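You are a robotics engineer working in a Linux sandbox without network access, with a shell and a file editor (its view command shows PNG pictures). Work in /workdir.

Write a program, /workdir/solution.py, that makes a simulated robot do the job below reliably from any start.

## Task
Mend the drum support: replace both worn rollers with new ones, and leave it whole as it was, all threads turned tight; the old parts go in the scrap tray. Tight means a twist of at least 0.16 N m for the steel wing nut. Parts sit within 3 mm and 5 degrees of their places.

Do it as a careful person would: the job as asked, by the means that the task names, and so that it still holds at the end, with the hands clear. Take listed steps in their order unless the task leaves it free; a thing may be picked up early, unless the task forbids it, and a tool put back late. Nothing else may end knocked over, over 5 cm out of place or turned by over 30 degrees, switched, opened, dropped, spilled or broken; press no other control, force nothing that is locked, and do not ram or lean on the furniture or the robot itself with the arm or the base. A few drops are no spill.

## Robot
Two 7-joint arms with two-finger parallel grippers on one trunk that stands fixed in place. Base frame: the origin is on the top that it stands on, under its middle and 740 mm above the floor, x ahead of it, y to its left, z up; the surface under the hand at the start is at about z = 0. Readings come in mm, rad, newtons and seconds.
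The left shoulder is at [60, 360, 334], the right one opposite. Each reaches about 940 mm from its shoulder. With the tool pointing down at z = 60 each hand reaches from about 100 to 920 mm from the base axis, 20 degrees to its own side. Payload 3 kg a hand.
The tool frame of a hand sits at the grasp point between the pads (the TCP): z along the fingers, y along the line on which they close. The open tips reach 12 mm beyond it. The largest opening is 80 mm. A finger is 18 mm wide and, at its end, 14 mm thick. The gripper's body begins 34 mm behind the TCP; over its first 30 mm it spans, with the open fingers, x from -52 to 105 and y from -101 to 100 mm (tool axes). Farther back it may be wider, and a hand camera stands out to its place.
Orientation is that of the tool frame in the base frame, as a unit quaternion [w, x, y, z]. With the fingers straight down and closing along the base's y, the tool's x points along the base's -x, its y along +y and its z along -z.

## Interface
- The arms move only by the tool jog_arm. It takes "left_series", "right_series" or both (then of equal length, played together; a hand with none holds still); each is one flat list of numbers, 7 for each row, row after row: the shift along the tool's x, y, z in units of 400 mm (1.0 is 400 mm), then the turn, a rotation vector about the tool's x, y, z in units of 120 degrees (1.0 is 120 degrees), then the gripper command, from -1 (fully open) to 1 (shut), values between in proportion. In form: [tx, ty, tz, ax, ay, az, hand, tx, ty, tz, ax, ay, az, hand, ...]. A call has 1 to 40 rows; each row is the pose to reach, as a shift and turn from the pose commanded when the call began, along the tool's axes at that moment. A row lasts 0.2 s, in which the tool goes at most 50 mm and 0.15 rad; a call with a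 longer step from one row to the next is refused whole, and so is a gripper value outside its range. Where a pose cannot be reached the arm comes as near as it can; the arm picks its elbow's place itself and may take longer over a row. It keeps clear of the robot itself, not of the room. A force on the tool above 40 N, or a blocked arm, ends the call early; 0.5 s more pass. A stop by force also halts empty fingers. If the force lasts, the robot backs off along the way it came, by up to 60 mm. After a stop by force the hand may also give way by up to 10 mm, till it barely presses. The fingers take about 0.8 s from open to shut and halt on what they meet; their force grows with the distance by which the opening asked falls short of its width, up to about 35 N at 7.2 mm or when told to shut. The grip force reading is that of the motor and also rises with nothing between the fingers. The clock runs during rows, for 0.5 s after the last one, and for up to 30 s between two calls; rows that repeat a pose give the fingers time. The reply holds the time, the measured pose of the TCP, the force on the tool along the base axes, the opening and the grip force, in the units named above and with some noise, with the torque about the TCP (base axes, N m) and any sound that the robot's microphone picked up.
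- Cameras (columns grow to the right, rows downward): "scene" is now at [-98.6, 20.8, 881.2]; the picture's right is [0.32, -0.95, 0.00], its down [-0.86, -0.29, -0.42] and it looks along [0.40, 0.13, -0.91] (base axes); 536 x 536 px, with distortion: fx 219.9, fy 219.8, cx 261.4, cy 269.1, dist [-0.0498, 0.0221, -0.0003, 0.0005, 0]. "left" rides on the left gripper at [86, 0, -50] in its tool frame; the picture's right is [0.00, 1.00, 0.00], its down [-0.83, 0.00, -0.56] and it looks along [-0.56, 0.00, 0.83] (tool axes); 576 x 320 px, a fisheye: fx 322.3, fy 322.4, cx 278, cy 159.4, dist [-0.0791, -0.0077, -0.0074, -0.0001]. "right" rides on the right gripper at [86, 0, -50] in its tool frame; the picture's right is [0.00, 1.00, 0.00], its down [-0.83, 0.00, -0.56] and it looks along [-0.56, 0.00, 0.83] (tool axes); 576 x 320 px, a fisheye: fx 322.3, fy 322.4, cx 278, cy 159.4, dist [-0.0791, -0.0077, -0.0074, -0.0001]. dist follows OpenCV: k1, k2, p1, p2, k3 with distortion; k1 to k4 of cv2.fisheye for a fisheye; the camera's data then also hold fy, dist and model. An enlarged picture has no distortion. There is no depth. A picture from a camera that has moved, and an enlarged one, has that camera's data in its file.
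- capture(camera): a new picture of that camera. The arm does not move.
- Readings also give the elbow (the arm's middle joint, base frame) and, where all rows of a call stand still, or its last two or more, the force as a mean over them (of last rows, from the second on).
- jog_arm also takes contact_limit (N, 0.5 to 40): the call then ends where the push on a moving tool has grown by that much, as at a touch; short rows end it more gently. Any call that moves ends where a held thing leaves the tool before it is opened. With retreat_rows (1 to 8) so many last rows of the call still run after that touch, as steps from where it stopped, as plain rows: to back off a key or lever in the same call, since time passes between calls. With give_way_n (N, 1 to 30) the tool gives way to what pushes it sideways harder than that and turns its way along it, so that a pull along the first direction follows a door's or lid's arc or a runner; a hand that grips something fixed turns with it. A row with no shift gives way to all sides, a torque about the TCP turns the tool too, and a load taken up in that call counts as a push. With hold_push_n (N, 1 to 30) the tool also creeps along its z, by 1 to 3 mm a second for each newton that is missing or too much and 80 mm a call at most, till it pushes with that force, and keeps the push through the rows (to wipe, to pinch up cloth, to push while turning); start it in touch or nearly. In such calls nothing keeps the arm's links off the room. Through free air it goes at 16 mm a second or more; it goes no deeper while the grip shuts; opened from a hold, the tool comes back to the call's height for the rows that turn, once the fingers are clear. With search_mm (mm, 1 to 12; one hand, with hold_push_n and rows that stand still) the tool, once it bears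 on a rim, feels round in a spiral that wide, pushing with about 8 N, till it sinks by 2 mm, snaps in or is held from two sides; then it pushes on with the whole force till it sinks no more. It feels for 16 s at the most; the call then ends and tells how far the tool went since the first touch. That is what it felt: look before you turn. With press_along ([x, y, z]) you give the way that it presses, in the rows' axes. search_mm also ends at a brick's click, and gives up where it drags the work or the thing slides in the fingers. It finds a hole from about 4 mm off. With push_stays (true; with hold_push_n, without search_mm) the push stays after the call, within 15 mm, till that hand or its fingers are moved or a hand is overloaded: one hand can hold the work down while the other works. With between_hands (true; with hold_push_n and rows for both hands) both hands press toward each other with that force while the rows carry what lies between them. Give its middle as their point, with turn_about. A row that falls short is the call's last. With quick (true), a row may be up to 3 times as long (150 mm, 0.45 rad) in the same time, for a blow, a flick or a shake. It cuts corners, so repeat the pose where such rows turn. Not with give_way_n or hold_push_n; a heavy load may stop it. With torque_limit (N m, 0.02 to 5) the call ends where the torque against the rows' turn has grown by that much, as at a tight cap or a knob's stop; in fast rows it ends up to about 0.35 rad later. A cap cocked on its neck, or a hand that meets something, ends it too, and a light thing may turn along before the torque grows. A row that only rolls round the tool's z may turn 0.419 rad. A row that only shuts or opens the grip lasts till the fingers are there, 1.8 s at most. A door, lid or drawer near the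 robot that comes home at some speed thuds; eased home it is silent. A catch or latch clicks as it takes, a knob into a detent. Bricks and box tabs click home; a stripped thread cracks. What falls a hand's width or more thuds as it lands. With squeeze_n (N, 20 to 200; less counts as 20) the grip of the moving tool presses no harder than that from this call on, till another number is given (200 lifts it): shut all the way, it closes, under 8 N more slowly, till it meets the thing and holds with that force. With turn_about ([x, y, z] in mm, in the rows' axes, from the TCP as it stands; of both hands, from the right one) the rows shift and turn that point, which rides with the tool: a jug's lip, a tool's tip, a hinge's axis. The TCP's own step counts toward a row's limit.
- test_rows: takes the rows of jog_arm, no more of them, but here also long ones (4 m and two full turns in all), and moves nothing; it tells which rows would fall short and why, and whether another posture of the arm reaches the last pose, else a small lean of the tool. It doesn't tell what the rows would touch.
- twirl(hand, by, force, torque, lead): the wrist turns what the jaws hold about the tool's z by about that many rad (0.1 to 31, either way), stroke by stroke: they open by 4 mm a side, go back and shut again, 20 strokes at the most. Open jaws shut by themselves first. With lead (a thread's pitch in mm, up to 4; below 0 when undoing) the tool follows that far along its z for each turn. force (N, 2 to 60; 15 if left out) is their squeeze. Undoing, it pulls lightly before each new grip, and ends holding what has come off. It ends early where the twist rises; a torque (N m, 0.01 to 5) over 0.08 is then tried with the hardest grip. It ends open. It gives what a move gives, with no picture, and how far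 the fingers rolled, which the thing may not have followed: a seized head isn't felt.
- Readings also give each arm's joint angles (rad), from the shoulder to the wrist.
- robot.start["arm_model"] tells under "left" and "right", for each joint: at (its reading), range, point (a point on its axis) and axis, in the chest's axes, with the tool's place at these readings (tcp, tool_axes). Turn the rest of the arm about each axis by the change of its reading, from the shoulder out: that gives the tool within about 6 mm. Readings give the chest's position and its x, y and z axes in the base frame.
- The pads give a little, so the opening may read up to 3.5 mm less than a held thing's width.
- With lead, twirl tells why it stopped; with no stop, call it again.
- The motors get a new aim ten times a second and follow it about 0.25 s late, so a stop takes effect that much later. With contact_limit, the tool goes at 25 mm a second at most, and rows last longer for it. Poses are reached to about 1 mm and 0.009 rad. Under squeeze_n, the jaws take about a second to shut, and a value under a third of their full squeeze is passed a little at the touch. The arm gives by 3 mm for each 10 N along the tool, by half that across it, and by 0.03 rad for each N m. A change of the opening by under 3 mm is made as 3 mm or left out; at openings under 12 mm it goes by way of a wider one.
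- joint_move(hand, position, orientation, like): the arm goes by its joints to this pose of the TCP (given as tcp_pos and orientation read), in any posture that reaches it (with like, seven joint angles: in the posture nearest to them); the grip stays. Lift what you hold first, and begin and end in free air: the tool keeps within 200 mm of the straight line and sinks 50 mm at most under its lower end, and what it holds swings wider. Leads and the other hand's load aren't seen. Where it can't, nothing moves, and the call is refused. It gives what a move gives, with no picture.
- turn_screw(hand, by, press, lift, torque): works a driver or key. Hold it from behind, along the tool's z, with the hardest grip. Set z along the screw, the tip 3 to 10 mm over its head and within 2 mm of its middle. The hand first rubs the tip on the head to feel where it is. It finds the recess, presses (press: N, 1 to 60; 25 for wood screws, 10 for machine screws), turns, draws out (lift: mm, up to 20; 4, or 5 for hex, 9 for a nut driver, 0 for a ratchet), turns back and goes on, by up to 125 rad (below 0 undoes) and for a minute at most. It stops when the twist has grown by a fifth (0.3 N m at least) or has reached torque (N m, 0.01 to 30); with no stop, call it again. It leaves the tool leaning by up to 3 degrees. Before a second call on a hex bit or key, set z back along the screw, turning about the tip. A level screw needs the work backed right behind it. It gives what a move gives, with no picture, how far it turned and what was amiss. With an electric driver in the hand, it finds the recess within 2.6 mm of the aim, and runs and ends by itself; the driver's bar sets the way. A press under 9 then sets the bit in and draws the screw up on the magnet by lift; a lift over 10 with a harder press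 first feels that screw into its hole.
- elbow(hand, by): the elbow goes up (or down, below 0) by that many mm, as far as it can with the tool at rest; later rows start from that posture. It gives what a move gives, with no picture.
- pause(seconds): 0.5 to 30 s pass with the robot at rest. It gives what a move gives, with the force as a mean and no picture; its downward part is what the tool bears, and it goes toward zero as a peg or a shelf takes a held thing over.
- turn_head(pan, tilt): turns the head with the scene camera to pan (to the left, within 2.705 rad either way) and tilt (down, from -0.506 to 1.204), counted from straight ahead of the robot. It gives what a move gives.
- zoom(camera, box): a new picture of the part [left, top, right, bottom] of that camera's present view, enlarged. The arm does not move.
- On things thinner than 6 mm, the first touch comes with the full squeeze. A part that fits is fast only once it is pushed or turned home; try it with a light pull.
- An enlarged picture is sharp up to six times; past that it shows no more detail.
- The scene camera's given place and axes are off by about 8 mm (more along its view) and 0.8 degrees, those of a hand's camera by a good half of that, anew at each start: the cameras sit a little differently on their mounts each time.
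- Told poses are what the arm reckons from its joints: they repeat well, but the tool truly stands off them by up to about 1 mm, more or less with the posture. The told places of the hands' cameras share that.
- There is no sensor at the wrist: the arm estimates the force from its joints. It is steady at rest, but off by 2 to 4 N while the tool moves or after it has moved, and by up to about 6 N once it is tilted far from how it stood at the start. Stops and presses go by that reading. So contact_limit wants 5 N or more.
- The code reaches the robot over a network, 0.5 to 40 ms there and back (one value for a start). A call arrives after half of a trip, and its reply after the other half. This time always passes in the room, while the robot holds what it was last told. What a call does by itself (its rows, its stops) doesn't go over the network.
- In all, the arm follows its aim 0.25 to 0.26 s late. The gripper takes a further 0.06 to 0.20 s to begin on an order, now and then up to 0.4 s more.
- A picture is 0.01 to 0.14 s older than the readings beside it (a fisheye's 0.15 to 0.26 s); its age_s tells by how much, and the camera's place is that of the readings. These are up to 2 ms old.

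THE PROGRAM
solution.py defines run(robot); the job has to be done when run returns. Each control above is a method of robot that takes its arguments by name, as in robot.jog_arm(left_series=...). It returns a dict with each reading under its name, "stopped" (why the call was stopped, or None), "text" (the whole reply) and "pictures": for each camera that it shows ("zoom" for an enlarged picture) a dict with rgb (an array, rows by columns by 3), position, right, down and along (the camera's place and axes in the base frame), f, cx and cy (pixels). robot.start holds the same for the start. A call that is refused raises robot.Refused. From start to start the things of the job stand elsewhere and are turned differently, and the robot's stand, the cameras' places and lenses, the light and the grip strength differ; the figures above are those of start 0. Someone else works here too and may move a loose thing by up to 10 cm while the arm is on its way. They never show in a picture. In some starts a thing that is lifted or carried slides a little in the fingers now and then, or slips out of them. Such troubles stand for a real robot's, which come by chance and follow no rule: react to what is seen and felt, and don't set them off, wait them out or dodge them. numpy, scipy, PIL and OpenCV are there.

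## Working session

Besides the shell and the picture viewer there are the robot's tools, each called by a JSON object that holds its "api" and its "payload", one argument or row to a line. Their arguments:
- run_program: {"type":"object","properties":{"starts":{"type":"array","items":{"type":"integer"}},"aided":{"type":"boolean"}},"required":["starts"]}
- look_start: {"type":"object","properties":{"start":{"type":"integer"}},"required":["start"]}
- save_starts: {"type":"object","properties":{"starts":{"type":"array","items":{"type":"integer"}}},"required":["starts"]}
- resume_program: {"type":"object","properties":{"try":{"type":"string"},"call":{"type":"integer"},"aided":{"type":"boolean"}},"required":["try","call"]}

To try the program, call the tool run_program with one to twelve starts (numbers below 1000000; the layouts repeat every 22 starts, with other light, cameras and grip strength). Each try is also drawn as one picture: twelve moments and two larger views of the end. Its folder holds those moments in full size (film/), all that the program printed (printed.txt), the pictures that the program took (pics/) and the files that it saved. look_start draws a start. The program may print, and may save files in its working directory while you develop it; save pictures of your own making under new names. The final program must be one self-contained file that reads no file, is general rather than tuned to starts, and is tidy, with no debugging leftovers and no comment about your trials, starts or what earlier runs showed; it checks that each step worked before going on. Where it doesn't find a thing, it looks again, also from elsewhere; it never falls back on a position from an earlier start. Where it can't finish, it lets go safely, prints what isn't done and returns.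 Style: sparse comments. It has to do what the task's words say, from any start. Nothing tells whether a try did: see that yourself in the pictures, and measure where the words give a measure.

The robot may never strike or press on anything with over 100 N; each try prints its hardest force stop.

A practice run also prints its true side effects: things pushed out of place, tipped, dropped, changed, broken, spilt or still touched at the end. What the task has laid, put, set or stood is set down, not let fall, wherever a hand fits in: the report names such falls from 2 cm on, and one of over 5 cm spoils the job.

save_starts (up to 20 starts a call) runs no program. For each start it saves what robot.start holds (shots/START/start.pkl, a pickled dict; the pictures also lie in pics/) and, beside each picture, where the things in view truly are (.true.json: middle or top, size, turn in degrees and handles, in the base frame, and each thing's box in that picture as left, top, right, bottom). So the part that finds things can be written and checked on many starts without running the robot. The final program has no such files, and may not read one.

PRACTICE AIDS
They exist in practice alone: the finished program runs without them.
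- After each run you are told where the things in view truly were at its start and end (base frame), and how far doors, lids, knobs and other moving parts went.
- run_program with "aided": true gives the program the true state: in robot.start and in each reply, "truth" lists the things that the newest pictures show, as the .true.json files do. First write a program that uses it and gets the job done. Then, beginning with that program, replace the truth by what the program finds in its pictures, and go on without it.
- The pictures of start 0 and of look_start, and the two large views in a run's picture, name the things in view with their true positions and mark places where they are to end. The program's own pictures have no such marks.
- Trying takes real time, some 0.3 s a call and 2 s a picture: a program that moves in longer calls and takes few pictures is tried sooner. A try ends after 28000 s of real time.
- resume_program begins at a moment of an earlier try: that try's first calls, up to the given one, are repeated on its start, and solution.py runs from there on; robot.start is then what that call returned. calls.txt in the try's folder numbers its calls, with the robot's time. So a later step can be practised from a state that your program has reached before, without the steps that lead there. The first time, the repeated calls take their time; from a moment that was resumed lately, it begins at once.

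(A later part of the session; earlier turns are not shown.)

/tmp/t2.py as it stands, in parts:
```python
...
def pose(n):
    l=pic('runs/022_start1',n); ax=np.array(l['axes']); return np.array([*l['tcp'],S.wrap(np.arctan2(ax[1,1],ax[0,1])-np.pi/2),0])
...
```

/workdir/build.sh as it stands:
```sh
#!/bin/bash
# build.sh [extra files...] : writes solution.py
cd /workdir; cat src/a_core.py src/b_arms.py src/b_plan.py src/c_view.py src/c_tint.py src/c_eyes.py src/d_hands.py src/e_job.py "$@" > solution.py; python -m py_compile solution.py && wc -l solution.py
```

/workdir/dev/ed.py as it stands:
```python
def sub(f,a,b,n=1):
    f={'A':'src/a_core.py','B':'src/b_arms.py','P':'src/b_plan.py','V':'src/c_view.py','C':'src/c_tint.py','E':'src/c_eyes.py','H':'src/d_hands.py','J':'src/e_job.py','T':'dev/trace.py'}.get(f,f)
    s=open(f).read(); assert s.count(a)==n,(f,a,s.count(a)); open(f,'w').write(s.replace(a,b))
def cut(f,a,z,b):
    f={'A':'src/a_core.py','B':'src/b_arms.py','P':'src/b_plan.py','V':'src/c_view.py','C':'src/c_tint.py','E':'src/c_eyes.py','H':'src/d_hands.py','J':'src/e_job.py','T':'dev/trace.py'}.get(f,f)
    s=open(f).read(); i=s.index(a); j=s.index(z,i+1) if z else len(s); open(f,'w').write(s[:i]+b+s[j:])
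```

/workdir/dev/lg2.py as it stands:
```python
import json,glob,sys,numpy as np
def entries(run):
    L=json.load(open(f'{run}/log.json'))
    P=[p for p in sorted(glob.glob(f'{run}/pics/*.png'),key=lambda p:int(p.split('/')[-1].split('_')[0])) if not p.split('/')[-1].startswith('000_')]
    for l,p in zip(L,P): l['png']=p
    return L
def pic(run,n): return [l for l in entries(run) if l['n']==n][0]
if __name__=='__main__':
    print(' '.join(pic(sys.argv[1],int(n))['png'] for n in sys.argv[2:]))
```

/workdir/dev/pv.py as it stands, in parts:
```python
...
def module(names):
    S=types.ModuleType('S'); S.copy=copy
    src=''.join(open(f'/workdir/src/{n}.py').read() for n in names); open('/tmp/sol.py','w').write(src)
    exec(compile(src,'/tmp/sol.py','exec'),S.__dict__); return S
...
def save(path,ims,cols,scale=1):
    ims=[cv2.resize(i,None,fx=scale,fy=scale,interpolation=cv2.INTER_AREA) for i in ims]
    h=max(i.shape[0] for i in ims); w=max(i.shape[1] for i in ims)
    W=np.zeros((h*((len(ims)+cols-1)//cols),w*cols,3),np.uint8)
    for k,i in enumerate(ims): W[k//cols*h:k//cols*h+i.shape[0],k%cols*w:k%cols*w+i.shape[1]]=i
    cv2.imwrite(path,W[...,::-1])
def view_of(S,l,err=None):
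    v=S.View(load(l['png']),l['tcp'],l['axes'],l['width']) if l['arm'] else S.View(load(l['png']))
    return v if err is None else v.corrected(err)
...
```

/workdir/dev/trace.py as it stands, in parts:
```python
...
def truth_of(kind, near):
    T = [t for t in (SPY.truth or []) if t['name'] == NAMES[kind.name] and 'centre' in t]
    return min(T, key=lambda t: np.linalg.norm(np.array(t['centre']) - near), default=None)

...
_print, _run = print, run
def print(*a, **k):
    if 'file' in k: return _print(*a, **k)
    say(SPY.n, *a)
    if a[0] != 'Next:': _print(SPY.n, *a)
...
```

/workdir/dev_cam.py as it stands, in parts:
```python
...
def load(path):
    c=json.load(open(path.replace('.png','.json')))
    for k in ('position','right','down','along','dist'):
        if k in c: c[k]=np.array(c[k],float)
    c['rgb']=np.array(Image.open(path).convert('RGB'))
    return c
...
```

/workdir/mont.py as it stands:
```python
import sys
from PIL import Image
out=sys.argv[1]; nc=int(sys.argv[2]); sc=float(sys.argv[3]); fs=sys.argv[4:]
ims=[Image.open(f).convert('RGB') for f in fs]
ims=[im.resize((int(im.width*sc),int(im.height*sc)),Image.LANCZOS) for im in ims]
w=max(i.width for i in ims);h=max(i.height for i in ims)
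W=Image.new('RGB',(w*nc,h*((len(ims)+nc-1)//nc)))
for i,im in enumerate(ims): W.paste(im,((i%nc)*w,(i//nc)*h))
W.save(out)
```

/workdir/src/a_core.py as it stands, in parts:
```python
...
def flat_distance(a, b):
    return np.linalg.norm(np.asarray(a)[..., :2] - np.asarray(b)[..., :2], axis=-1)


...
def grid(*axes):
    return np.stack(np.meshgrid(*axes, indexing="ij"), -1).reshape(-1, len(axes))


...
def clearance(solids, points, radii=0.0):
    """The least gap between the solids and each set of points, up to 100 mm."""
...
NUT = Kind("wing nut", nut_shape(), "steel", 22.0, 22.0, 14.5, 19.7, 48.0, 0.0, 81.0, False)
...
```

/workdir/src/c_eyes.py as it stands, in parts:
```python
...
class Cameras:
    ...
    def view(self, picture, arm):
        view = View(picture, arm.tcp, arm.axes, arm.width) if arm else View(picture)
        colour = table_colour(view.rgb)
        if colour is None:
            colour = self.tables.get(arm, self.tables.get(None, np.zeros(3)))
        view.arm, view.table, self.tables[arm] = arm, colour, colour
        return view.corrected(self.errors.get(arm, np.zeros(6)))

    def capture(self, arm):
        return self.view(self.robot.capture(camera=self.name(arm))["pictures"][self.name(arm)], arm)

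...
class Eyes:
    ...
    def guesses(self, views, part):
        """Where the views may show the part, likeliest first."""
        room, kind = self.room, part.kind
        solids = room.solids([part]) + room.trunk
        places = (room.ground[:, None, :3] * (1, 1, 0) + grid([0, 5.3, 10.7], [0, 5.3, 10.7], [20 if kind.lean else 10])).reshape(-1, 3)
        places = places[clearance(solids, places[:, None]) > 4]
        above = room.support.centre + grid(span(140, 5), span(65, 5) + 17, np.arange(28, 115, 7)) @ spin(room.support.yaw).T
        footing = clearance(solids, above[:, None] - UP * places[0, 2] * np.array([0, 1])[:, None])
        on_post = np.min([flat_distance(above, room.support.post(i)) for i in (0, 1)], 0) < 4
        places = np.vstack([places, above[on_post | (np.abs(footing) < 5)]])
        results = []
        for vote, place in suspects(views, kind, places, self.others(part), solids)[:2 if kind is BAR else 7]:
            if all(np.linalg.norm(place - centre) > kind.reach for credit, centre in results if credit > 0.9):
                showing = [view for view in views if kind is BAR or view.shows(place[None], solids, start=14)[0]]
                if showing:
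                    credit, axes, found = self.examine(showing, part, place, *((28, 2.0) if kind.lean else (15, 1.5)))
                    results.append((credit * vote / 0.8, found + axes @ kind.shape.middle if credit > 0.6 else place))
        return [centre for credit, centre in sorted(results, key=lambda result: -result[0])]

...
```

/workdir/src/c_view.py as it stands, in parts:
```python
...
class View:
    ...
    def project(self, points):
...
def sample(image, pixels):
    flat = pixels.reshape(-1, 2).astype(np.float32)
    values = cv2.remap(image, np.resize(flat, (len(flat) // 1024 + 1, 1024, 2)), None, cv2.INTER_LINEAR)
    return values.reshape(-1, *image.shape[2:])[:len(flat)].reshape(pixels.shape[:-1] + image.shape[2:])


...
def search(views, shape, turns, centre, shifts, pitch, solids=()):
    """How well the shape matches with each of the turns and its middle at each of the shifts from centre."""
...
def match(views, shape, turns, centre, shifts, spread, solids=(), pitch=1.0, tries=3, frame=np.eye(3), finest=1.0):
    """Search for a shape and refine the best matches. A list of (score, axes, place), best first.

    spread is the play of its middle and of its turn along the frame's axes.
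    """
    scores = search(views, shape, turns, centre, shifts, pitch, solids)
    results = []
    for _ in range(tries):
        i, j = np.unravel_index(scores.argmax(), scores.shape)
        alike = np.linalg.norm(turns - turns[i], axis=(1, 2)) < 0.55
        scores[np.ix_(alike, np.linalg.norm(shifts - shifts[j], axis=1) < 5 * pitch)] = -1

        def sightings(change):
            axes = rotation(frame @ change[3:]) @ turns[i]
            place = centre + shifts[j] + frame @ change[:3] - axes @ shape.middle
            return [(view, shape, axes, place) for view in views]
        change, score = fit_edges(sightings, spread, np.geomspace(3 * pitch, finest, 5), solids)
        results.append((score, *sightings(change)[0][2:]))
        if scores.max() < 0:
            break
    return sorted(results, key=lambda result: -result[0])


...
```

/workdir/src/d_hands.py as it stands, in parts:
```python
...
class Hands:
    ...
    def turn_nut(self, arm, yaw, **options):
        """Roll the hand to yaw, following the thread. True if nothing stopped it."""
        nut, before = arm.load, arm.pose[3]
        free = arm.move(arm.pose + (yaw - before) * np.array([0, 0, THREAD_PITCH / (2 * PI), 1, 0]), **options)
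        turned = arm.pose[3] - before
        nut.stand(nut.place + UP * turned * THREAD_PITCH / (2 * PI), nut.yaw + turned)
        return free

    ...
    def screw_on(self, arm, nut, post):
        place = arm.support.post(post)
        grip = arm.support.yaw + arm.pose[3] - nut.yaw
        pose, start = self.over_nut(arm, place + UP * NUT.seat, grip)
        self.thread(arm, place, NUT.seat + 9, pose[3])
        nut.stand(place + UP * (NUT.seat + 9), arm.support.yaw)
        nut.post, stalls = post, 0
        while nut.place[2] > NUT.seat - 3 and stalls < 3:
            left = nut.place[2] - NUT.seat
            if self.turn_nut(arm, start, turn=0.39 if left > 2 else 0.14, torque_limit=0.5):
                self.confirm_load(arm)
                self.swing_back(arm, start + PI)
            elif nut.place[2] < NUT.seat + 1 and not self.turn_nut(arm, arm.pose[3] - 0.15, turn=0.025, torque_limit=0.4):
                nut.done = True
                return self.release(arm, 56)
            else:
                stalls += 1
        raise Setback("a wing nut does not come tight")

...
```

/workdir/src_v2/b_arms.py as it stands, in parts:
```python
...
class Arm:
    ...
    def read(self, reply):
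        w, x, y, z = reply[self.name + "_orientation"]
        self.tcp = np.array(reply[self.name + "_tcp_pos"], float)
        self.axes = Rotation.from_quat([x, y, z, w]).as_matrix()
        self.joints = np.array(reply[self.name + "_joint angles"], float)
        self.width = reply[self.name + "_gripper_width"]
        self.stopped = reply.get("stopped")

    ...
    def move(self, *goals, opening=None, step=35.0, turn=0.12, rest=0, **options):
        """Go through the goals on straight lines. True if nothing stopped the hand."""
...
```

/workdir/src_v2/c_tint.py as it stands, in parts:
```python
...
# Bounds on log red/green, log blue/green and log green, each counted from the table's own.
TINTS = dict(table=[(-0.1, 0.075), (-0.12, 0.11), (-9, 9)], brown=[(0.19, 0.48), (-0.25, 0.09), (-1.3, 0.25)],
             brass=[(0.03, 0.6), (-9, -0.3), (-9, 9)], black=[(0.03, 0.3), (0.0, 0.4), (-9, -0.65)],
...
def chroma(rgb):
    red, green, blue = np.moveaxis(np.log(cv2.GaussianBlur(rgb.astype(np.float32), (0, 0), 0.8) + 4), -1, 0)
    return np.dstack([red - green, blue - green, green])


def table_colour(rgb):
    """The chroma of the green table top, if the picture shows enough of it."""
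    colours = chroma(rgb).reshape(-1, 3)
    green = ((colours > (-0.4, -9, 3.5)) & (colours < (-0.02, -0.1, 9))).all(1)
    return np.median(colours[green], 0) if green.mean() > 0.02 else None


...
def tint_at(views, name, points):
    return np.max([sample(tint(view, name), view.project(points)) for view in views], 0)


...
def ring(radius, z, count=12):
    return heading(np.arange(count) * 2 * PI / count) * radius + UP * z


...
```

{"api": "run_program", "payload": {
  "starts": [1,4,6,7,8,9,10,11],
  "aided": true
}}

```text
start 1: the program ran to its end; ended at 922 s after 551 calls; force stops 0; side effects: none; picture: runs/026_start1/film.png
truly, at the start (base frame, mm): new roller middle [268.0, 304.0, 15.0], turned -107.0 degrees; spacer sleeve middle [407.0, 244.0, 67.0], turned -135.0 degrees; new roller middle [254.0, -62.0, 15.0], turned -57.0 degrees; spacer sleeve middle [279.0, 117.0, 67.0], turned -135.0 degrees; tie bar middle [343.0, 180.0, 86.0], turned -135.0 degrees; idler pulley middle [375.0, 148.0, 37.0], turned -135.0 degrees; steel wing nut middle [407.0, 244.0, 92.0], turned -135.0 degrees; steel wing nut middle [279.0, 117.0, 92.0], turned -135.0 degrees; pulley clip middle [375.0, 148.0, 52.0], turned -135.0 degrees; worn roller middle [407.0, 244.0, 43.0], turned -135.0 degrees; worn roller middle [279.0, 117.0, 43.0], turned -135.0 degrees; drum scrap top [654.0, 355.0, 4.0], turned -140.0 degrees; drum support leaflet middle [570.0, 6.0, 133.0], turned -138.0 degrees; scrap tray middle [654.0, 355.0, 18.0], turned -140.0 degrees
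truly, at the end (base frame, mm): new roller middle [280.0, 118.0, 43.0], turned -107.0 degrees; spacer sleeve middle [406.0, 244.0, 67.0], turned -158.0 degrees; new roller middle [407.0, 244.0, 43.0], turned -56.0 degrees; tie bar middle [343.0, 180.0, 86.0], turned -135.0 degrees; idler pulley middle [375.0, 148.0, 37.0], turned -135.0 degrees; steel wing nut middle [407.0, 244.0, 92.0], turned -136.0 degrees; steel wing nut middle [279.0, 117.0, 92.0], turned -152.0 degrees; pulley clip middle [375.0, 148.0, 52.0], turned -135.0 degrees; worn roller middle [627.0, 332.0, 19.0], turned -85.0 degrees; worn roller middle [678.0, 374.0, 19.0], turned -177.0 degrees; drum scrap top [654.0, 355.0, 4.0], turned -140.0 degrees
549 The drum support is mended.

start 4: the program ran to its end; ended at 962 s after 564 calls; force stops 0; side effects: none; picture: runs/026_start4/film.png
truly, at the start (base frame, mm): new roller middle [189.0, 201.0, 15.0], turned 37.0 degrees; spacer sleeve middle [442.0, 279.0, 67.0], turned -135.0 degrees; new roller middle [172.0, 4.0, 15.0], turned -77.0 degrees; spacer sleeve middle [315.0, 152.0, 67.0], turned -135.0 degrees; tie bar middle [378.0, 216.0, 86.0], turned -135.0 degrees; idler pulley middle [410.0, 184.0, 37.0], turned -135.0 degrees; steel wing nut middle [442.0, 279.0, 92.0], turned -135.0 degrees; steel wing nut middle [315.0, 152.0, 92.0], turned -135.0 degrees; pulley clip middle [410.0, 184.0, 52.0], turned -135.0 degrees; worn roller middle [442.0, 279.0, 43.0], turned -135.0 degrees; worn roller middle [315.0, 152.0, 43.0], turned -135.0 degrees; drum scrap top [498.0, 437.0, 4.0], turned -102.0 degrees; drum support leaflet middle [530.0, -35.0, 133.0], turned -139.0 degrees; scrap tray middle [498.0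, 437.0, 18.0], turned -102.0 degrees
truly, at the end (base frame, mm): new roller middle [441.0, 279.0, 43.0], turned 37.0 degrees; new roller middle [315.0, 151.0, 43.0], turned -77.0 degrees; tie bar middle [378.0, 216.0, 86.0], turned -135.0 degrees; idler pulley middle [410.0, 184.0, 37.0], turned -135.0 degrees; steel wing nut middle [442.0, 279.0, 92.0], turned 44.0 degrees; steel wing nut middle [315.0, 152.0, 92.0], turned -137.0 degrees; pulley clip middle [410.0, 184.0, 52.0], turned -135.0 degrees; worn roller middle [490.0, 402.0, 19.0], turned -10.0 degrees; worn roller middle [504.0, 467.0, 19.0], turned -103.0 degrees; drum scrap top [499.0, 437.0, 4.0], turned -102.0 degrees
561 The drum support is mended.

start 6: the program ran to its end; ended at 987 s after 582 calls; force stops 0; side effects: none; picture: runs/026_start6/film.png
truly, at the start (base frame, mm): new roller middle [264.0, 42.0, 15.0], turned 163.0 degrees; spacer sleeve middle [442.0, 279.0, 67.0], turned -135.0 degrees; new roller middle [215.0, 218.0, 15.0], turned -165.0 degrees; spacer sleeve middle [315.0, 152.0, 67.0], turned -135.0 degrees; tie bar middle [378.0, 216.0, 86.0], turned -135.0 degrees; idler pulley middle [410.0, 184.0, 37.0], turned -135.0 degrees; steel wing nut middle [442.0, 279.0, 92.0], turned -135.0 degrees; steel wing nut middle [315.0, 152.0, 92.0], turned -135.0 degrees; pulley clip middle [410.0, 184.0, 52.0], turned -135.0 degrees; worn roller middle [442.0, 279.0, 43.0], turned -135.0 degrees; worn roller middle [315.0, 152.0, 43.0], turned -135.0 degrees; drum scrap top [504.0, 491.0, 4.0], turned -138.0 degrees; drum support leaflet middle [674.0, 110.0, 133.0], turned -129.0 degrees; scrap tray middle [504.0, 491.0, 18.0], turned -138.0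 degrees
truly, at the end (base frame, mm): new roller middle [314.0, 152.0, 43.0], turned 163.0 degrees; spacer sleeve middle [442.0, 279.0, 67.0], turned -97.0 degrees; new roller middle [441.0, 279.0, 43.0], turned -172.0 degrees; spacer sleeve middle [315.0, 152.0, 67.0], turned 172.0 degrees; tie bar middle [378.0, 215.0, 86.0], turned -135.0 degrees; idler pulley middle [410.0, 184.0, 37.0], turned -135.0 degrees; steel wing nut middle [442.0, 279.0, 92.0], turned -137.0 degrees; steel wing nut middle [315.0, 152.0, 92.0], turned -137.0 degrees; pulley clip middle [410.0, 184.0, 52.0], turned -135.0 degrees; worn roller middle [530.0, 514.0, 19.0], turned -137.0 degrees; worn roller middle [481.0, 471.0, 19.0], turned -136.0 degrees; drum scrap top [504.0, 491.0, 4.0], turned -138.0 degrees
310 Setback: the new roller is not where it was
580 The drum support is mended.

start 7: the program ran to its end; ended at 1104 s after 659 calls; force stops 0; side effects: none; picture: runs/026_start7/film.png
truly, at the start (base frame, mm): new roller middle [185.0, -38.0, 15.0], turned -175.0 degrees; spacer sleeve middle [407.0, 244.0, 67.0], turned -135.0 degrees; new roller middle [133.0, 59.0, 15.0], turned 107.0 degrees; spacer sleeve middle [279.0, 117.0, 67.0], turned -135.0 degrees; tie bar middle [343.0, 180.0, 86.0], turned -135.0 degrees; idler pulley middle [375.0, 148.0, 37.0], turned -135.0 degrees; steel wing nut middle [407.0, 244.0, 92.0], turned -135.0 degrees; steel wing nut middle [279.0, 117.0, 92.0], turned -135.0 degrees; pulley clip middle [375.0, 148.0, 52.0], turned -135.0 degrees; worn roller middle [407.0, 244.0, 43.0], turned -135.0 degrees; worn roller middle [279.0, 117.0, 43.0], turned -135.0 degrees; drum scrap top [595.0, 331.0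, 4.0], turned -133.0 degrees; drum support leaflet middle [601.0, 19.0, 133.0], turned -123.0 degrees; scrap tray middle [595.0, 331.0, 18.0], turned -133.0 degrees
truly, at the end (base frame, mm): new roller middle [280.0, 117.0, 43.0], turned -178.0 degrees; spacer sleeve middle [407.0, 245.0, 67.0], turned -165.0 degrees; new roller middle [407.0, 243.0, 43.0], turned 107.0 degrees; tie bar middle [344.0, 181.0, 86.0], turned -135.0 degrees; idler pulley middle [375.0, 148.0, 37.0], turned -135.0 degrees; steel wing nut middle [407.0, 244.0, 92.0], turned -136.0 degrees; steel wing nut middle [279.0, 117.0, 92.0], turned -157.0 degrees; pulley clip middle [375.0, 148.0, 52.0], turned -135.0 degrees; worn roller middle [572.0, 305.0, 19.0], turned 11.0 degrees; worn roller middle [617.0, 353.0, 19.0], turned 99.0 degrees; drum scrap top [596.0, 331.0, 4.0], turned -133.0 degrees
240 Setback: the worn roller does not come up: stopped in row 7 (left hand): the held thing left the tool; the commanded pose is now the measured one
272 Setback: the worn roller does not come up: stopped in row 6 (left hand): the held thing left the tool; the commanded pose is now the measured one
657 The drum support is mended.

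start 8: the program ran to its end; ended at 955 s after 561 calls; force stops 0; side effects: none; picture: runs/026_start8/film.png
truly, at the start (base frame, mm): new roller middle [166.0, -109.0, 15.0], turned 11.0 degrees; spacer sleeve middle [407.0, 244.0, 67.0], turned -135.0 degrees; new roller middle [144.0, 132.0, 15.0], turned -132.0 degrees; spacer sleeve middle [279.0, 117.0, 67.0], turned -135.0 degrees; tie bar middle [343.0, 180.0, 86.0], turned -135.0 degrees; idler pulley middle [375.0, 148.0, 37.0], turned -135.0 degrees; steel wing nut middle [407.0, 244.0, 92.0], turned -135.0 degrees; steel wing nut middle [279.0, 117.0, 92.0], turned -135.0 degrees; pulley clip middle [375.0, 148.0, 52.0], turned -135.0 degrees; worn roller middle [407.0, 244.0, 43.0], turned -135.0 degrees; worn roller middle [279.0, 117.0, 43.0], turned -135.0 degrees; drum scrap top [533.0, 409.0, 4.0], turned -170.0 degrees; drum support leaflet middle [519.0, -18.0, 133.0], turned -152.0 degrees; scrap tray middle [533.0, 409.0, 18.0], turned -170.0 degrees
truly, at the end (base frame, mm): new roller middle [407.0, 244.0, 43.0], turned 56.0 degrees; new roller middle [280.0, 116.0, 43.0], turned -133.0 degrees; tie bar middle [344.0, 180.0, 86.0], turned -135.0 degrees; idler pulley middle [375.0, 148.0, 37.0], turned -135.0 degrees; steel wing nut middle [407.0, 244.0, 92.0], turned 44.0 degrees; steel wing nut middle [279.0, 117.0, 92.0], turned 43.0 degrees; pulley clip middle [375.0, 148.0, 52.0], turned -135.0 degrees; worn roller middle [499.0, 402.0, 19.0], turned 110.0 degrees; worn roller middle [564.0, 413.0, 19.0], turned -102.0 degrees; drum scrap top [533.0, 409.0, 4.0], turned -170.0 degrees
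559 The drum support is mended.

start 9: the program ran to its end; ended at 935 s after 548 calls; force stops 0; side effects: none; picture: runs/026_start9/film.png
truly, at the start (base frame, mm): new roller middle [161.0, 80.0, 15.0], turned -93.0 degrees; spacer sleeve middle [407.0, 244.0, 67.0], turned -135.0 degrees; new roller middle [137.0, -27.0, 15.0], turned -41.0 degrees; spacer sleeve middle [279.0, 117.0, 67.0], turned -135.0 degrees; tie bar middle [343.0, 180.0, 86.0], turned -135.0 degrees; idler pulley middle [375.0, 148.0, 37.0], turned -135.0 degrees; steel wing nut middle [407.0, 244.0, 92.0], turned -135.0 degrees; steel wing nut middle [279.0, 117.0, 92.0], turned -135.0 degrees; pulley clip middle [375.0, 148.0, 52.0], turned -135.0 degrees; worn roller middle [407.0, 244.0, 43.0], turned -135.0 degrees; worn roller middle [279.0, 117.0, 43.0], turned -135.0 degrees; drum scrap top [423.0, 441.0, 4.0], turned -114.0 degrees; drum support leaflet middle [580.0, 63.0, 133.0], turned -122.0 degrees; scrap tray middle [423.0, 441.0, 18.0], turned -114.0 degrees
truly, at the end (base frame, mm): new roller middle [280.0, 116.0, 43.0], turned -93.0 degrees; new roller middle [407.0, 244.0, 43.0], turned -40.0 degrees; spacer sleeve middle [280.0, 117.0, 67.0], turned -167.0 degrees; tie bar middle [343.0, 180.0, 86.0], turned -135.0 degrees; idler pulley middle [375.0, 148.0, 37.0], turned -135.0 degrees; steel wing nut middle [407.0, 244.0, 92.0], turned 44.0 degrees; steel wing nut middle [279.0, 117.0, 92.0], turned -137.0 degrees; pulley clip middle [375.0, 148.0, 52.0], turned -135.0 degrees; worn roller middle [440.0, 472.0, 19.0], turned -83.0 degrees; worn roller middle [411.0, 413.0, 19.0], turned 148.0 degrees; drum scrap top [423.0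, 441.0, 4.0], turned -114.0 degrees
546 The drum support is mended.

start 10: the program ran to its end; ended at 930 s after 571 calls; force stops 0; side effects: none; picture: runs/026_start10/film.png
truly, at the start (base frame, mm): new roller middle [376.0, 27.0, 15.0], turned 106.0 degrees; spacer sleeve middle [407.0, 244.0, 67.0], turned -135.0 degrees; new roller middle [103.0, 143.0, 15.0], turned -107.0 degrees; spacer sleeve middle [279.0, 117.0, 67.0], turned -135.0 degrees; tie bar middle [343.0, 180.0, 86.0], turned -135.0 degrees; idler pulley middle [375.0, 148.0, 37.0], turned -135.0 degrees; steel wing nut middle [407.0, 244.0, 92.0], turned -135.0 degrees; steel wing nut middle [279.0, 117.0, 92.0], turned -135.0 degrees; pulley clip middle [375.0, 148.0, 52.0], turned -135.0 degrees; worn roller middle [407.0, 244.0, 43.0], turned -135.0 degrees; worn roller middle [279.0, 117.0, 43.0], turned -135.0 degrees; drum scrap top [438.0, 424.0, 4.0], turned -135.0 degrees; drum support leaflet middle [611.0, -7.0, 133.0], turned -127.0 degrees; scrap tray middle [438.0, 424.0, 18.0], turned -135.0 degrees
truly, at the end (base frame, mm): new roller middle [406.0, 244.0, 43.0], turned 106.0 degrees; spacer sleeve middle [407.0, 245.0, 67.0], turned -135.0 degrees; new roller middle [279.0, 117.0, 43.0], turned -107.0 degrees; tie bar middle [343.0, 181.0, 86.0], turned -135.0 degrees; idler pulley middle [375.0, 148.0, 37.0], turned -135.0 degrees; steel wing nut middle [407.0, 244.0, 92.0], turned -136.0 degrees; steel wing nut middle [279.0, 117.0, 92.0], turned -136.0 degrees; pulley clip middle [375.0, 148.0, 52.0], turned -135.0 degrees; worn roller middle [463.0, 448.0, 19.0], turned -139.0 degrees; worn roller middle [417.0, 403.0, 19.0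], turned -135.0 degrees; drum scrap top [438.0, 424.0, 4.0], turned -135.0 degrees
567 The drum support is mended.

start 11: the program ran to its end; ended at 932 s after 548 calls; force stops 0; side effects: none; picture: runs/026_start11/film.png
truly, at the start (base frame, mm): new roller middle [358.0, -3.0, 15.0], turned 88.0 degrees; spacer sleeve middle [407.0, 244.0, 67.0], turned -135.0 degrees; new roller middle [177.0, -35.0, 15.0], turned 121.0 degrees; spacer sleeve middle [279.0, 117.0, 67.0], turned -135.0 degrees; tie bar middle [343.0, 180.0, 86.0], turned -135.0 degrees; idler pulley middle [375.0, 148.0, 37.0], turned -135.0 degrees; steel wing nut middle [407.0, 244.0, 92.0], turned -135.0 degrees; steel wing nut middle [279.0, 117.0, 92.0], turned -135.0 degrees; pulley clip middle [375.0, 148.0, 52.0], turned -135.0 degrees; worn roller middle [407.0, 244.0, 43.0], turned -135.0 degrees; worn roller middle [279.0, 117.0, 43.0], turned -135.0 degrees; drum scrap top [493.0, 426.0, 4.0], turned -155.0 degrees; drum support leaflet middle [535.0, -70.0, 133.0], turned -137.0 degrees; scrap tray middle [493.0, 426.0, 18.0], turned -155.0 degrees
truly, at the end (base frame, mm): new roller middle [279.0, 117.0, 43.0], turned 118.0 degrees; new roller middle [406.0, 244.0, 43.0], turned 121.0 degrees; spacer sleeve middle [279.0, 117.0, 67.0], turned 159.0 degrees; tie bar middle [344.0, 181.0, 86.0], turned -135.0 degrees; idler pulley middle [375.0, 148.0, 37.0], turned -135.0 degrees; steel wing nut middle [407.0, 244.0, 92.0], turned 43.0 degrees; steel wing nut middle [279.0, 117.0, 92.0], turned -137.0 degrees; pulley clip middle [375.0, 148.0, 52.0], turned -135.0 degrees; worn roller middle [461.0, 410.0, 19.0], turned 80.0 degrees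; worn roller middle [519.0, 440.0, 19.0], turned -42.0 degrees; drum scrap top [493.0, 426.0, 4.0], turned -155.0 degrees
546 The drum support is mended.
```

```bash
cd /workdir && cat > dev/rep.py <<'E'
import sys,json,re,glob,os,numpy as np
def report(run,verbose=False):
    T=open(run+'/trace.txt').read().split('\n'); out=[]; lows={}
    def low(k,v): lows[k]=min(lows.get(k,9),v)
    for t in T:
        w=t.split()
        if not w: continue
        if w[0]=='spot' and w[2]=='True': low('spot',float(w[3]))
        elif w[0]=='held': low('held',float(w[2]))
        elif w[0]=='tray' and w[2]=='True': low('tray',float(w[3]))
        elif w[0]=='whole' and w[2]=='True': low('whole',float(w[3]))
        elif w[0]=='calibrate': low('cal',float(w[-1]))
        elif w[0]=='lower':
            if abs(float(w[2]))>2.0: out.append(t)
        elif w[0]=='tight':
            if not 80.4<float(w[-1])<81.3: out.append(t)
        elif w[0] in('locate','closed','nut','torque') or 'Next:' in t and not re.search('find|stand',t) or 'it sank' in t or 'is mended' in t: pass
        elif w[0]=='examine' and not verbose: pass
        else: out.append(t)
    moved=[]
    if os.path.exists(run+'/log.json'):
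        first={}
        for l in json.load(open(run+'/log.json')):
            for t in l['truth'] or []:
                if t['name'] in('scrap tray','drum support leaflet','idler pulley') and 'centre' in t:
                    c=np.array(t['centre']); f=first.setdefault(t['name'],c)
                    if np.linalg.norm(c-f)>2.5: moved.append((l['n'],t['name'],(c-f).tolist())); first[t['name']]=c
    print('==',run,lows,'MOVED '+str(moved) if moved else '')
    for t in out: print('   ',t.strip()[:170])
if __name__=='__main__':
    for p in sys.argv[1:]:
        if p!='-v':
            for run in sorted(glob.glob(f'runs/{p}*'),key=lambda r:(r[:8],int(r.split('start')[1]))): report(run,'-v' in sys.argv)
E
python dev/rep.py 026; grep -A3 -B3 torque runs/026_start7/trace.txt | cut -c1-120
```

```text
== runs/026_start1 {'cal': 0.71, 'tray': 0.6, 'spot': 0.58, 'held': 0.51, 'whole': 0.53} 
    lower 479 5.4
== runs/026_start4 {'cal': 0.69, 'tray': 0.72, 'spot': 0.53, 'held': 0.45, 'whole': 0.51} 
    spot 540 False 0.76 0.13 [504.4, 466.9, 19.0] tilt 0 err [0.4, -0.1, 0.0] true tilt 0
    inspect 561 True [503.1, 467.5, 19.0] tilt 0 err [-0.9, 0.5, 0.0] true tilt 0 post None
== runs/026_start6 {'cal': 0.7, 'tray': 0.64, 'spot': 0.57, 'held': 0.43, 'whole': 0.53} 
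    spot 310 False 0.03 0.02 [215.8, 218.6, 15.0] tilt 0 err [-35.2, -55.4, 0.0] true tilt 0
    310 Setback: the new roller is not where it was
    311 Next: find the new roller
    inspect 331 True [251.1, 274.5, 15.0] tilt 0 err [0.1, 0.5, 0.0] true tilt 0 post None
    lower 444 4.8
== runs/026_start7 {'cal': 0.71, 'tray': 0.54, 'spot': 0.55, 'held': 0.47, 'whole': 0.52} 
    stop 240 stopped in row 7 (left hand): the held thing left the tool; the commanded pose is now the measured one
    240 Setback: the worn roller does not come up: stopped in row 7 (left hand): the held thing left the tool; the commanded pose is now the measured one
    lower 241 83.0
    244 Next: find the worn roller
    inspect 266 True [407.5, 245.1, 42.6] tilt 0 err [0.5, 0.1, -0.4] true tilt 0 post 0
    stop 272 stopped in row 6 (left hand): the held thing left the tool; the commanded pose is now the measured one
    272 Setback: the worn roller does not come up: stopped in row 6 (left hand): the held thing left the tool; the commanded pose is now the measured one
    lower 273 78.6
    276 Next: find the worn roller
    inspect 300 False [280.5, 117.5, 85.6] tilt 0 err [1.5, 0.5, 42.6] true tilt 0 post 1
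    inspect 311 False [280.5, 117.5, 85.6] tilt 0 err [1.5, 0.5, 42.6] true tilt 0 post 1
    inspect 320 False [280.5, 117.5, 85.6] tilt 0 err [1.5, 0.5, 42.6] true tilt 0 post 1
    inspect 338 True [278.1, 117.2, 43.1] tilt 0 err [-0.9, 0.2, 0.1] true tilt 0 post 1
    lower 427 10.9
    lower 587 7.9
== runs/026_start8 {'cal': 0.71, 'tray': 0.64, 'spot': 0.52, 'held': 0.46, 'whole': 0.58} 
    lower 118 2.8
    lower 423 5.7
== runs/026_start9 {'cal': 0.71, 'tray': 0.6, 'spot': 0.57, 'held': 0.5, 'whole': 0.59} 
== runs/026_start10 {'cal': 0.68, 'tray': 0.72, 'spot': 0.55, 'held': 0.47, 'whole': 0.65} 
    lower 385 22.9
    lower 426 7.2
== runs/026_start11 {'cal': 0.72, 'tray': 0.6, 'spot': 0.5, 'held': 0.45, 'whole': 0.57} 
  closed 510 left [393.19, 385.63, 14.5, 1.15, 0.0] 19.7
  held 515 0.56 [0.1, 0.0, -0.2] [407.6, 244.8, 131.1] tilt 0 err [0.6, 0.8, 0.1] true tilt 0
  lower 519 0.2
  torque 0.41 0.12 stopped in row 4 (
  torque 0.52 0.11 stopped in row 3 (
  tight at 571 80.98
571 Next: fit the wing nut
  spot 574 True 0.55 0.83 [489.0, 417.1, 11.0] tilt 0 err [1.0, 1.1, -0.0] true tilt 0
--
  lower 587 7.9
  stop 588 stopped in row 3 (left hand): it sank and bears again, or is held from two sides; the commanded pose is now t
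  lower 590 1.9
  torque 0.12 0.15 stopped in row 20 
  torque 0.06 0.15 stopped in row 3 (
  tight at 642 80.7
642 Next: check the work
  whole 648 True 0.52 0.84
```

```bash
cd /workdir && sed -n '/^240 Setback/,/inspect 338/p' runs/026_start7/trace.txt | cut -c1-130; sed -n '634,643p' runs/026_start7/calls.txt | tr '\n' ';'; python mont.py /tmp/a.png 3 0.7 $(python dev/lg2.py runs/026_start4 540 537) $(python - <<'E'
import sys; sys.path.insert(0,'dev')
from lg2 import *
print(' '.join([l['png'] for l in entries('runs/026_start7') if 276<l['n']<=300][:4]))
E
); cat > dev/e14.py <<'E'
def experiment(robot):
    arm = Arm(robot, 'left'); arm.opening = 0
    def show():
        r = robot.pause(seconds=1.0); arm.read(r)
        yaw = math.atan2(arm.axes[1, 1], arm.axes[0, 1])
        t = truth_of(NUT, arm.tcp) if robot.capture(camera='left') else None
        return f"{math.degrees(yaw):.0f}/{r['left_wrist_torque'][2]:.2f}/{arm.width}/{t and t.get('turn', t.get('yaw'))}"
    out = [show()]
    for k in range(24):
        arm.move(arm.pose + (0, 0, 0, 0.06, 0), rest=1); out.append(show())
    _print('hand yaw/Tz/width/nut yaw:', ' '.join(out))
E
```

```text
240 Setback: the worn roller does not come up: stopped in row 7 (left hand): the held thing left the tool; the commanded pose is n
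  lower 241 83.0
244 Next: find the worn roller
  examine 255 3 [395.0, 257.0, 35.0] credit 1.19 [408.0, 245.0, 42.0] tilt 0
  examine 255 3 [402.0, 250.0, 70.0] credit 0.47 [408.0, 246.0, 57.0] tilt 30
  examine 255 1 [344.0, 715.0, 20.0] credit 0.92 [331.0, 702.0, 21.0] tilt 30
  examine 255 1 [312.0, 699.0, 20.0] credit 0.9 [330.0, 688.0, 26.0] tilt 29
  examine 255 1 [296.0, 667.0, 20.0] credit 0.78 [320.0, 695.0, 20.0] tilt 28
  examine 255 1 [264.0, 651.0, 20.0] credit 0.44 [293.0, 652.0, 27.0] tilt 39
  examine 266 3 [408.0, 245.0, 42.0] credit 1.73 [408.0, 245.0, 43.0] tilt 0
  inspect 266 True [407.5, 245.1, 42.6] tilt 0 err [0.5, 0.1, -0.4] true tilt 0 post 0
266 Next: take off the worn roller
  closed 271 left [281.69, 118.89, 51.0, 0.76, 0.66] 57.4
  stop 272 stopped in row 6 (left hand): the held thing left the tool; the commanded pose is now the measured one
272 Setback: the worn roller does not come up: stopped in row 6 (left hand): the held thing left the tool; the commanded pose is n
  lower 273 78.6
276 Next: find the worn roller
  examine 289 2 [397.0, 779.0, 20.0] credit 0.53 [411.0, 777.0, 20.0] tilt 34
  examine 289 2 [381.0, 747.0, 20.0] credit 0.6 [407.0, 768.0, 22.0] tilt 35
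  examine 289 2 [349.0, 731.0, 20.0] credit 0.37 [347.0, 739.0, 25.0] tilt 34
  examine 289 2 [333.0, 699.0, 20.0] credit 0.42 [304.0, 701.0, 23.0] tilt 34
  examine 289 2 [301.0, 683.0, 20.0] credit 0.32 [297.0, 677.0, 29.0] tilt 31
  examine 289 2 [285.0, 651.0, 20.0] credit 0.38 [290.0, 671.0, 29.0] tilt 28
  examine 289 2 [259.0, 624.0, 20.0] credit 0.4 [264.0, 622.0, 24.0] tilt 36
  examine 300 3 [381.0, 747.0, 20.0] credit 0.35 [371.0, 753.0, 36.0] tilt 88
  inspect 300 False [280.5, 117.5, 85.6] tilt 0 err [1.5, 0.5, 42.6] true tilt 0 post 1
  examine 311 3 [397.0, 779.0, 20.0] credit 0.41 [386.0, 782.0, 33.0] tilt 80
  inspect 311 False [280.5, 117.5, 85.6] tilt 0 err [1.5, 0.5, 42.6] true tilt 0 post 1
  examine 320 3 [333.0, 699.0, 20.0] credit 0.33 [329.0, 710.0, 36.0] tilt 87
  inspect 320 False [280.5, 117.5, 85.6] tilt 0 err [1.5, 0.5, 42.6] true tilt 0 post 1
  examine 327 2 [275.0, 137.0, 35.0] credit 1.39 [273.0, 118.0, 45.0] tilt 0
  examine 327 2 [248.0, 635.0, 20.0] credit 0.81 [251.0, 633.0, 31.0] tilt 76
  examine 327 1 [883.0, 667.0, 20.0] credit 0.94 [910.0, 658.0, 31.0] tilt 76
  examine 327 1 [883.0, 629.0, 20.0] credit 0.96 [909.0, 658.0, 32.0] tilt 76
  examine 327 1 [845.0, 667.0, 20.0] credit 0.49 [834.0, 688.0, 33.0] tilt 80
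  examine 327 1 [813.0, 704.0, 20.0] credit 0.78 [823.0, 712.0, 33.0] tilt 82
  examine 338 3 [273.0, 118.0, 45.0] credit 1.82 [278.0, 117.0, 43.0] tilt 0
  inspect 338 True [278.1, 117.2, 43.1] tilt 0 err [-0.9, 0.2, 0.1] true tilt 0 post 1
634 1070.9 s jog_arm;635 1072.0 s jog_arm;636 1074.3 s jog_arm;637 1077.1 s jog_arm;638 1082.2 s jog_arm;639 1083.4 s jog_arm;640 1084.5 s jog_arm;641 1085.6 s jog_arm;642 1086.3 s jog_arm;643 1086.6 s test_rows;Traceback (most recent call last):
  File "/workdir/dev/lg2.py", line 9, in <module>
    print(' '.join(pic(sys.argv[1],int(n))['png'] for n in sys.argv[2:]))
          ~~~~~~~~^^^^^^^^^^^^^^^^^^^^^^^^^^^^^^^^^^^^^^^^^^^^^^^^^^^^^^
  File "/workdir/dev/lg2.py", line 9, in <genexpr>
    print(' '.join(pic(sys.argv[1],int(n))['png'] for n in sys.argv[2:]))
                   ~~~^^^^^^^^^^^^^^^^^^^^
  File "/workdir/dev/lg2.py", line 7, in pic
    def pic(run,n): return [l for l in entries(run) if l['n']==n][0]
                           ~~~~~~~~~~~~~~~~~~~~~~~~~~~~~~~~~~~~~~^^^
IndexError: list index out of range
```

View /tmp/a.png

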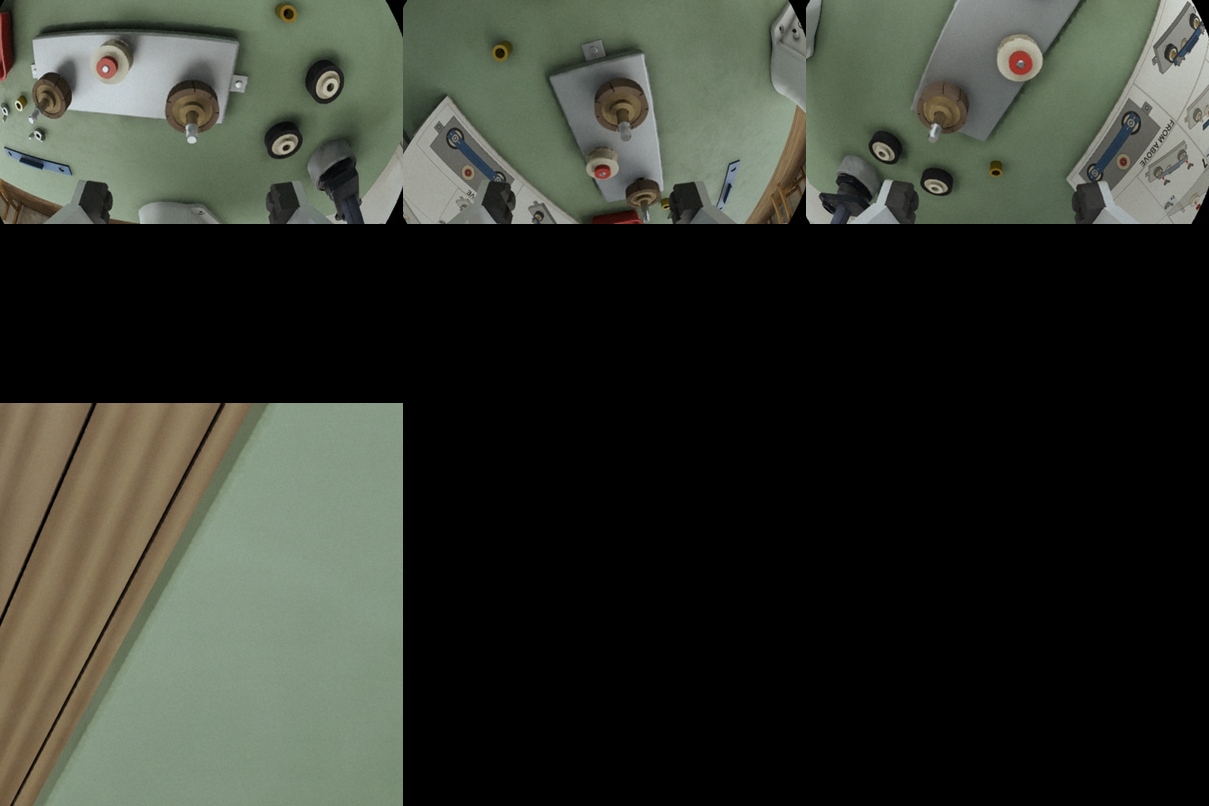

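```bash
cd /workdir && ./build.sh dev/trace.py dev/e14.py && cat > /tmp/t3.py <<'E'
import sys,glob; sys.path.insert(0,'/workdir/dev')
import pv,numpy as np,cv2
from lg2 import pic,entries
S=pv.module('a_core b_arms b_plan c_view c_tint'.split())
ims=[]
for run in sorted(glob.glob('runs/026*'))+['runs/022_start2','runs/022_start3','runs/022_start5','runs/021_start0']:
    L=entries(run); tab={}
    ns=[int(t.split()[1]) for t in open(run+'/trace.txt') if t.startswith('  spot') and ', 19.0]' in t]
    for l in L:
        if not l['arm']: continue
        if l['n']>=ns[0]-3 or l['n']<50:
            v=pv.view_of(S,l,np.array(l['error'])); c=S.table_colour(v.rgb); own=c is not None
            tab[l['arm']]=v.table=c if own else tab.get(l['arm'])
            if l['n'] in ns:
                T=[np.array(t['centre']) for t in l['truth'] if t['name']=='worn roller']; t=min(T,key=lambda t:np.linalg.norm(v.project(t)-v.middle))
                col=S.sample(S.chroma(v.rgb)-v.table.astype(np.float32),v.project(t+S.ring(25,10,24)))
                print(run[5:],l['n'],own,v.table.round(2),np.median(col,0).round(2),round(float(S.tint_at([v],'brown',t+S.ring(25,10,24)).mean()),2))
                if 'start4' in run: ims.append(v.rgb)
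pv.save('/tmp/a.png',ims,2)
E
python /tmp/t3.py
```

```text
2165 solution.py
026_start1 545 False [-0.13 -0.18  4.96] [0. 0. 0.] 0.25
026_start1 549 False [-0.13 -0.18  4.95] [ 0.27  0.02 -0.14] 1.0
026_start10 562 True [-0.05 -0.22  5.07] [0. 0. 0.] 0.29
026_start10 567 True [-0.07 -0.26  5.09] [ 0.25 -0.   -0.28] 0.98
026_start11 542 False [-0.03 -0.28  4.99] [0. 0. 0.] 0.21
026_start11 546 False [-0.03 -0.28  5.02] [ 0.24  0.03 -0.1 ] 1.0
026_start4 535 True [-0.08 -0.24  5.09] [ 0.25  0.01 -0.16] 1.0
026_start4 540 True [-0.06 -0.24  4.35] [0. 0. 0.] 0.0
026_start6 576 True [-0.06 -0.22  4.96] [0. 0. 0.] 0.37
026_start6 580 True [-0.09 -0.23  5.01] [ 0.25  0.02 -0.2 ] 0.98
026_start7 653 True [-0.11 -0.22  4.76] [0. 0. 0.] 0.29
026_start7 657 True [-0.08 -0.19  4.79] [ 0.2   0.02 -0.06] 0.8
026_start8 555 False [-0.07 -0.22  5.17] [0. 0. 0.] 0.25
026_start8 559 False [-0.07 -0.22  5.23] [ 0.24  0.01 -0.07] 0.99
026_start9 542 False [-0.13 -0.15  5.24] [ 0.22 -0.01 -0.12] 0.99
026_start9 546 True [-0.11 -0.19  4.98] [0.22 0.03 0.07] 0.88
022_start2 539 True [-0.08 -0.25  5.01] [0. 0. 0.] 0.29
022_start2 540 True [-0.09 -0.2   5.11] [ 0.25 -0.01 -0.24] 0.92
022_start3 563 True [-0.14 -0.2   5.13] [ 0.26  0.04 -0.06] 1.0
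022_start3 564 False [-0.14 -0.2   5.13] [0. 0. 0.] 0.29
022_start5 743 True [-0.12 -0.16  4.87] [0. 0. 0.] 0.29
022_start5 744 True [-0.08 -0.14  4.88] [ 0.23  0.02 -0.08] 0.99
021_start0 541 True [-0.07 -0.28  4.83] [0. 0. 0.] 0.29
021_start0 542 False [-0.07 -0.28  4.83] [0.27 0.04 0.08] 1.0
```

{"api": "resume_program", "payload": {
  "try": "026_start7",
  "call": 639,
  "aided": true
}}

```text
start 7: the program ran to its end; ended at 1144 s after 74 calls; force stops 0; side effects: drum nut is still touched; picture: runs/027_start7/film.png
truly, at the start (base frame, mm): new roller middle [185.0, -38.0, 15.0], turned -175.0 degrees; spacer sleeve middle [407.0, 244.0, 67.0], turned -135.0 degrees; new roller middle [133.0, 59.0, 15.0], turned 107.0 degrees; spacer sleeve middle [279.0, 117.0, 67.0], turned -135.0 degrees; tie bar middle [343.0, 180.0, 86.0], turned -135.0 degrees; idler pulley middle [375.0, 148.0, 37.0], turned -135.0 degrees; steel wing nut middle [407.0, 244.0, 92.0], turned -135.0 degrees; steel wing nut middle [279.0, 117.0, 92.0], turned -135.0 degrees; pulley clip middle [375.0, 148.0, 52.0], turned -135.0 degrees; worn roller middle [407.0, 244.0, 43.0], turned -135.0 degrees; worn roller middle [279.0, 117.0, 43.0], turned -135.0 degrees; drum scrap top [595.0, 331.0, 4.0], turned -133.0 degrees; drum support leaflet middle [601.0, 19.0, 133.0], turned -123.0 degrees; scrap tray middle [595.0, 331.0, 18.0], turned -133.0 degrees
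truly, at the end (base frame, mm): new roller middle [280.0, 117.0, 43.0], turned -178.0 degrees; new roller middle [407.0, 243.0, 43.0], turned 107.0 degrees; spacer sleeve middle [280.0, 117.0, 67.0], turned -121.0 degrees; tie bar middle [344.0, 181.0, 86.0], turned -135.0 degrees; idler pulley middle [375.0, 148.0, 37.0], turned -135.0 degrees; steel wing nut middle [407.0, 244.0, 92.0], turned -136.0 degrees; steel wing nut middle [279.0, 117.0, 93.0], turned -79.0 degrees; pulley clip middle [375.0, 148.0, 52.0], turned -135.0 degrees; worn roller middle [572.0, 305.0, 19.0], turned 11.0 degrees; worn roller middle [617.0, 353.0, 19.0], turned 99.0 degrees; drum scrap top [596.0, 331.0, 4.0], turned -133.0 degrees; drum support leaflet middle [601.0, 19.0, 133.0], turned -123.0 degrees; scrap tray middle [596.0, 331.0, 18.0], turned -133.0 degrees
hand yaw/Tz/width/nut yaw: -94/0.07/20.0/-157.0 -90/-0.15/19.7/-157.0 -87/-0.27/19.7/-155.0 -84/-0.13/19.7/-152.0 -80/-0.09/19.7/-148.0 -77/-0.10/19.7/-145.0 -73/-0.03/19.7/-142.0 -70/0.04/19.7/-138.0 -66/-0.01/19.7/-134.0 -63/0.05/19.7/-131.0 -59/0.14/19.7/-127.0 -56/0.08/19.7/-124.0 -52/-0.04/19.7/-120.0 -49/-0.01/19.7/-117.0 -45/0.08/19.7/-114.0 -42/0.01/19.7/-110.0 -39/0.05/19.7/-107.0 -35/0.00/19.7/-103.0 -32/0.05/19.7/-100.0 -28/0.17/19.7/-96.0 -25/0.31/19.7/-93.0 -22/0.25/19.7/-90.0 -18/0.06/19.7/-86.0 -15/-0.03/19.7/-83.0 -11/0.04/19.7/-79.0
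```

```bash
cd /workdir && PYTHONPATH=dev python - <<'E'
from ed import *
sub('H','''turn=0.39 if left > 2 else 0.14, torque_limit=0.5):''','''turn=0.39 if left > 1.6 else 0.06, torque_limit=0.8):''')
sub('H',''' and not self.turn_nut(arm, arm.pose[3] - 0.15, turn=0.025, torque_limit=0.4):''',''':''')
sub('C','''if green.mean() > 0.02 else None''','''if green.mean() > 0.12 else None''')
sub('C','''(-0.25, 0.09), (-1.3, 0.25)]''','''(-0.25, 0.09), (-1.3, 0.45)]''')
sub('E','''        places = (room.ground[:, None, :3] * (1, 1, 0) + grid([0, 5.3, 10.7], [0, 5.3, 10.7], [20 if kind.lean else 10])).reshape(-1, 3)
        places = places[clearance(solids, places[:, None]) > 4]
''','''        ground = room.ground[room.ground[:, 3] > 25, :3] * (1, 1, 0)
        places = (ground[:, None] + grid([0, 5.3, 10.7], [0, 5.3, 10.7], [20 if kind.lean else 10])).reshape(-1, 3)
        places = places[clearance(solids, places[:, None]) > 4]
''')
sub('E','''        results = []
        for vote''','''        if views[0].arm:
            places = places[flat_distance(places, np.mean([view.tcp for view in views], 0)) < 300]
        results = []
        for vote''')
E
python - <<'E'
import pickle,glob,sys; sys.path.insert(0,'/workdir/dev')
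import pv,numpy as np
S=pv.module('a_core b_arms b_plan c_view c_tint'.split())
sh=[];hz=[]
for f in glob.glob('/workdir/shots/*/start.pkl'):
    st=pickle.load(open(f,'rb')); c=S.chroma(np.ascontiguousarray(st['pictures']['scene']['rgb'])).reshape(-1,3)
    sh.append(((c > (-0.4, -9, 3.5)) & (c < (-0.02, -0.1, 9))).all(1).mean()); hz+= [st['left_tcp_pos'][2],st['right_tcp_pos'][2]]
print('green share in scene',np.sort(sh).round(2)); print('start heights',min(hz),max(hz))
E
```

```text
green share in scene [0.06 0.09 0.1  0.12 0.12 0.12 0.13 0.13 0.13 0.13 0.14 0.14 0.14 0.14
 0.14 0.14 0.15 0.15 0.16 0.16 0.17 0.18 0.18 0.18 0.19 0.19 0.19 0.19
 0.19 0.2  0.2  0.2  0.2  0.21 0.21 0.21 0.21 0.21 0.23 0.24 0.24 0.25]
start heights 281.3 388.6
```

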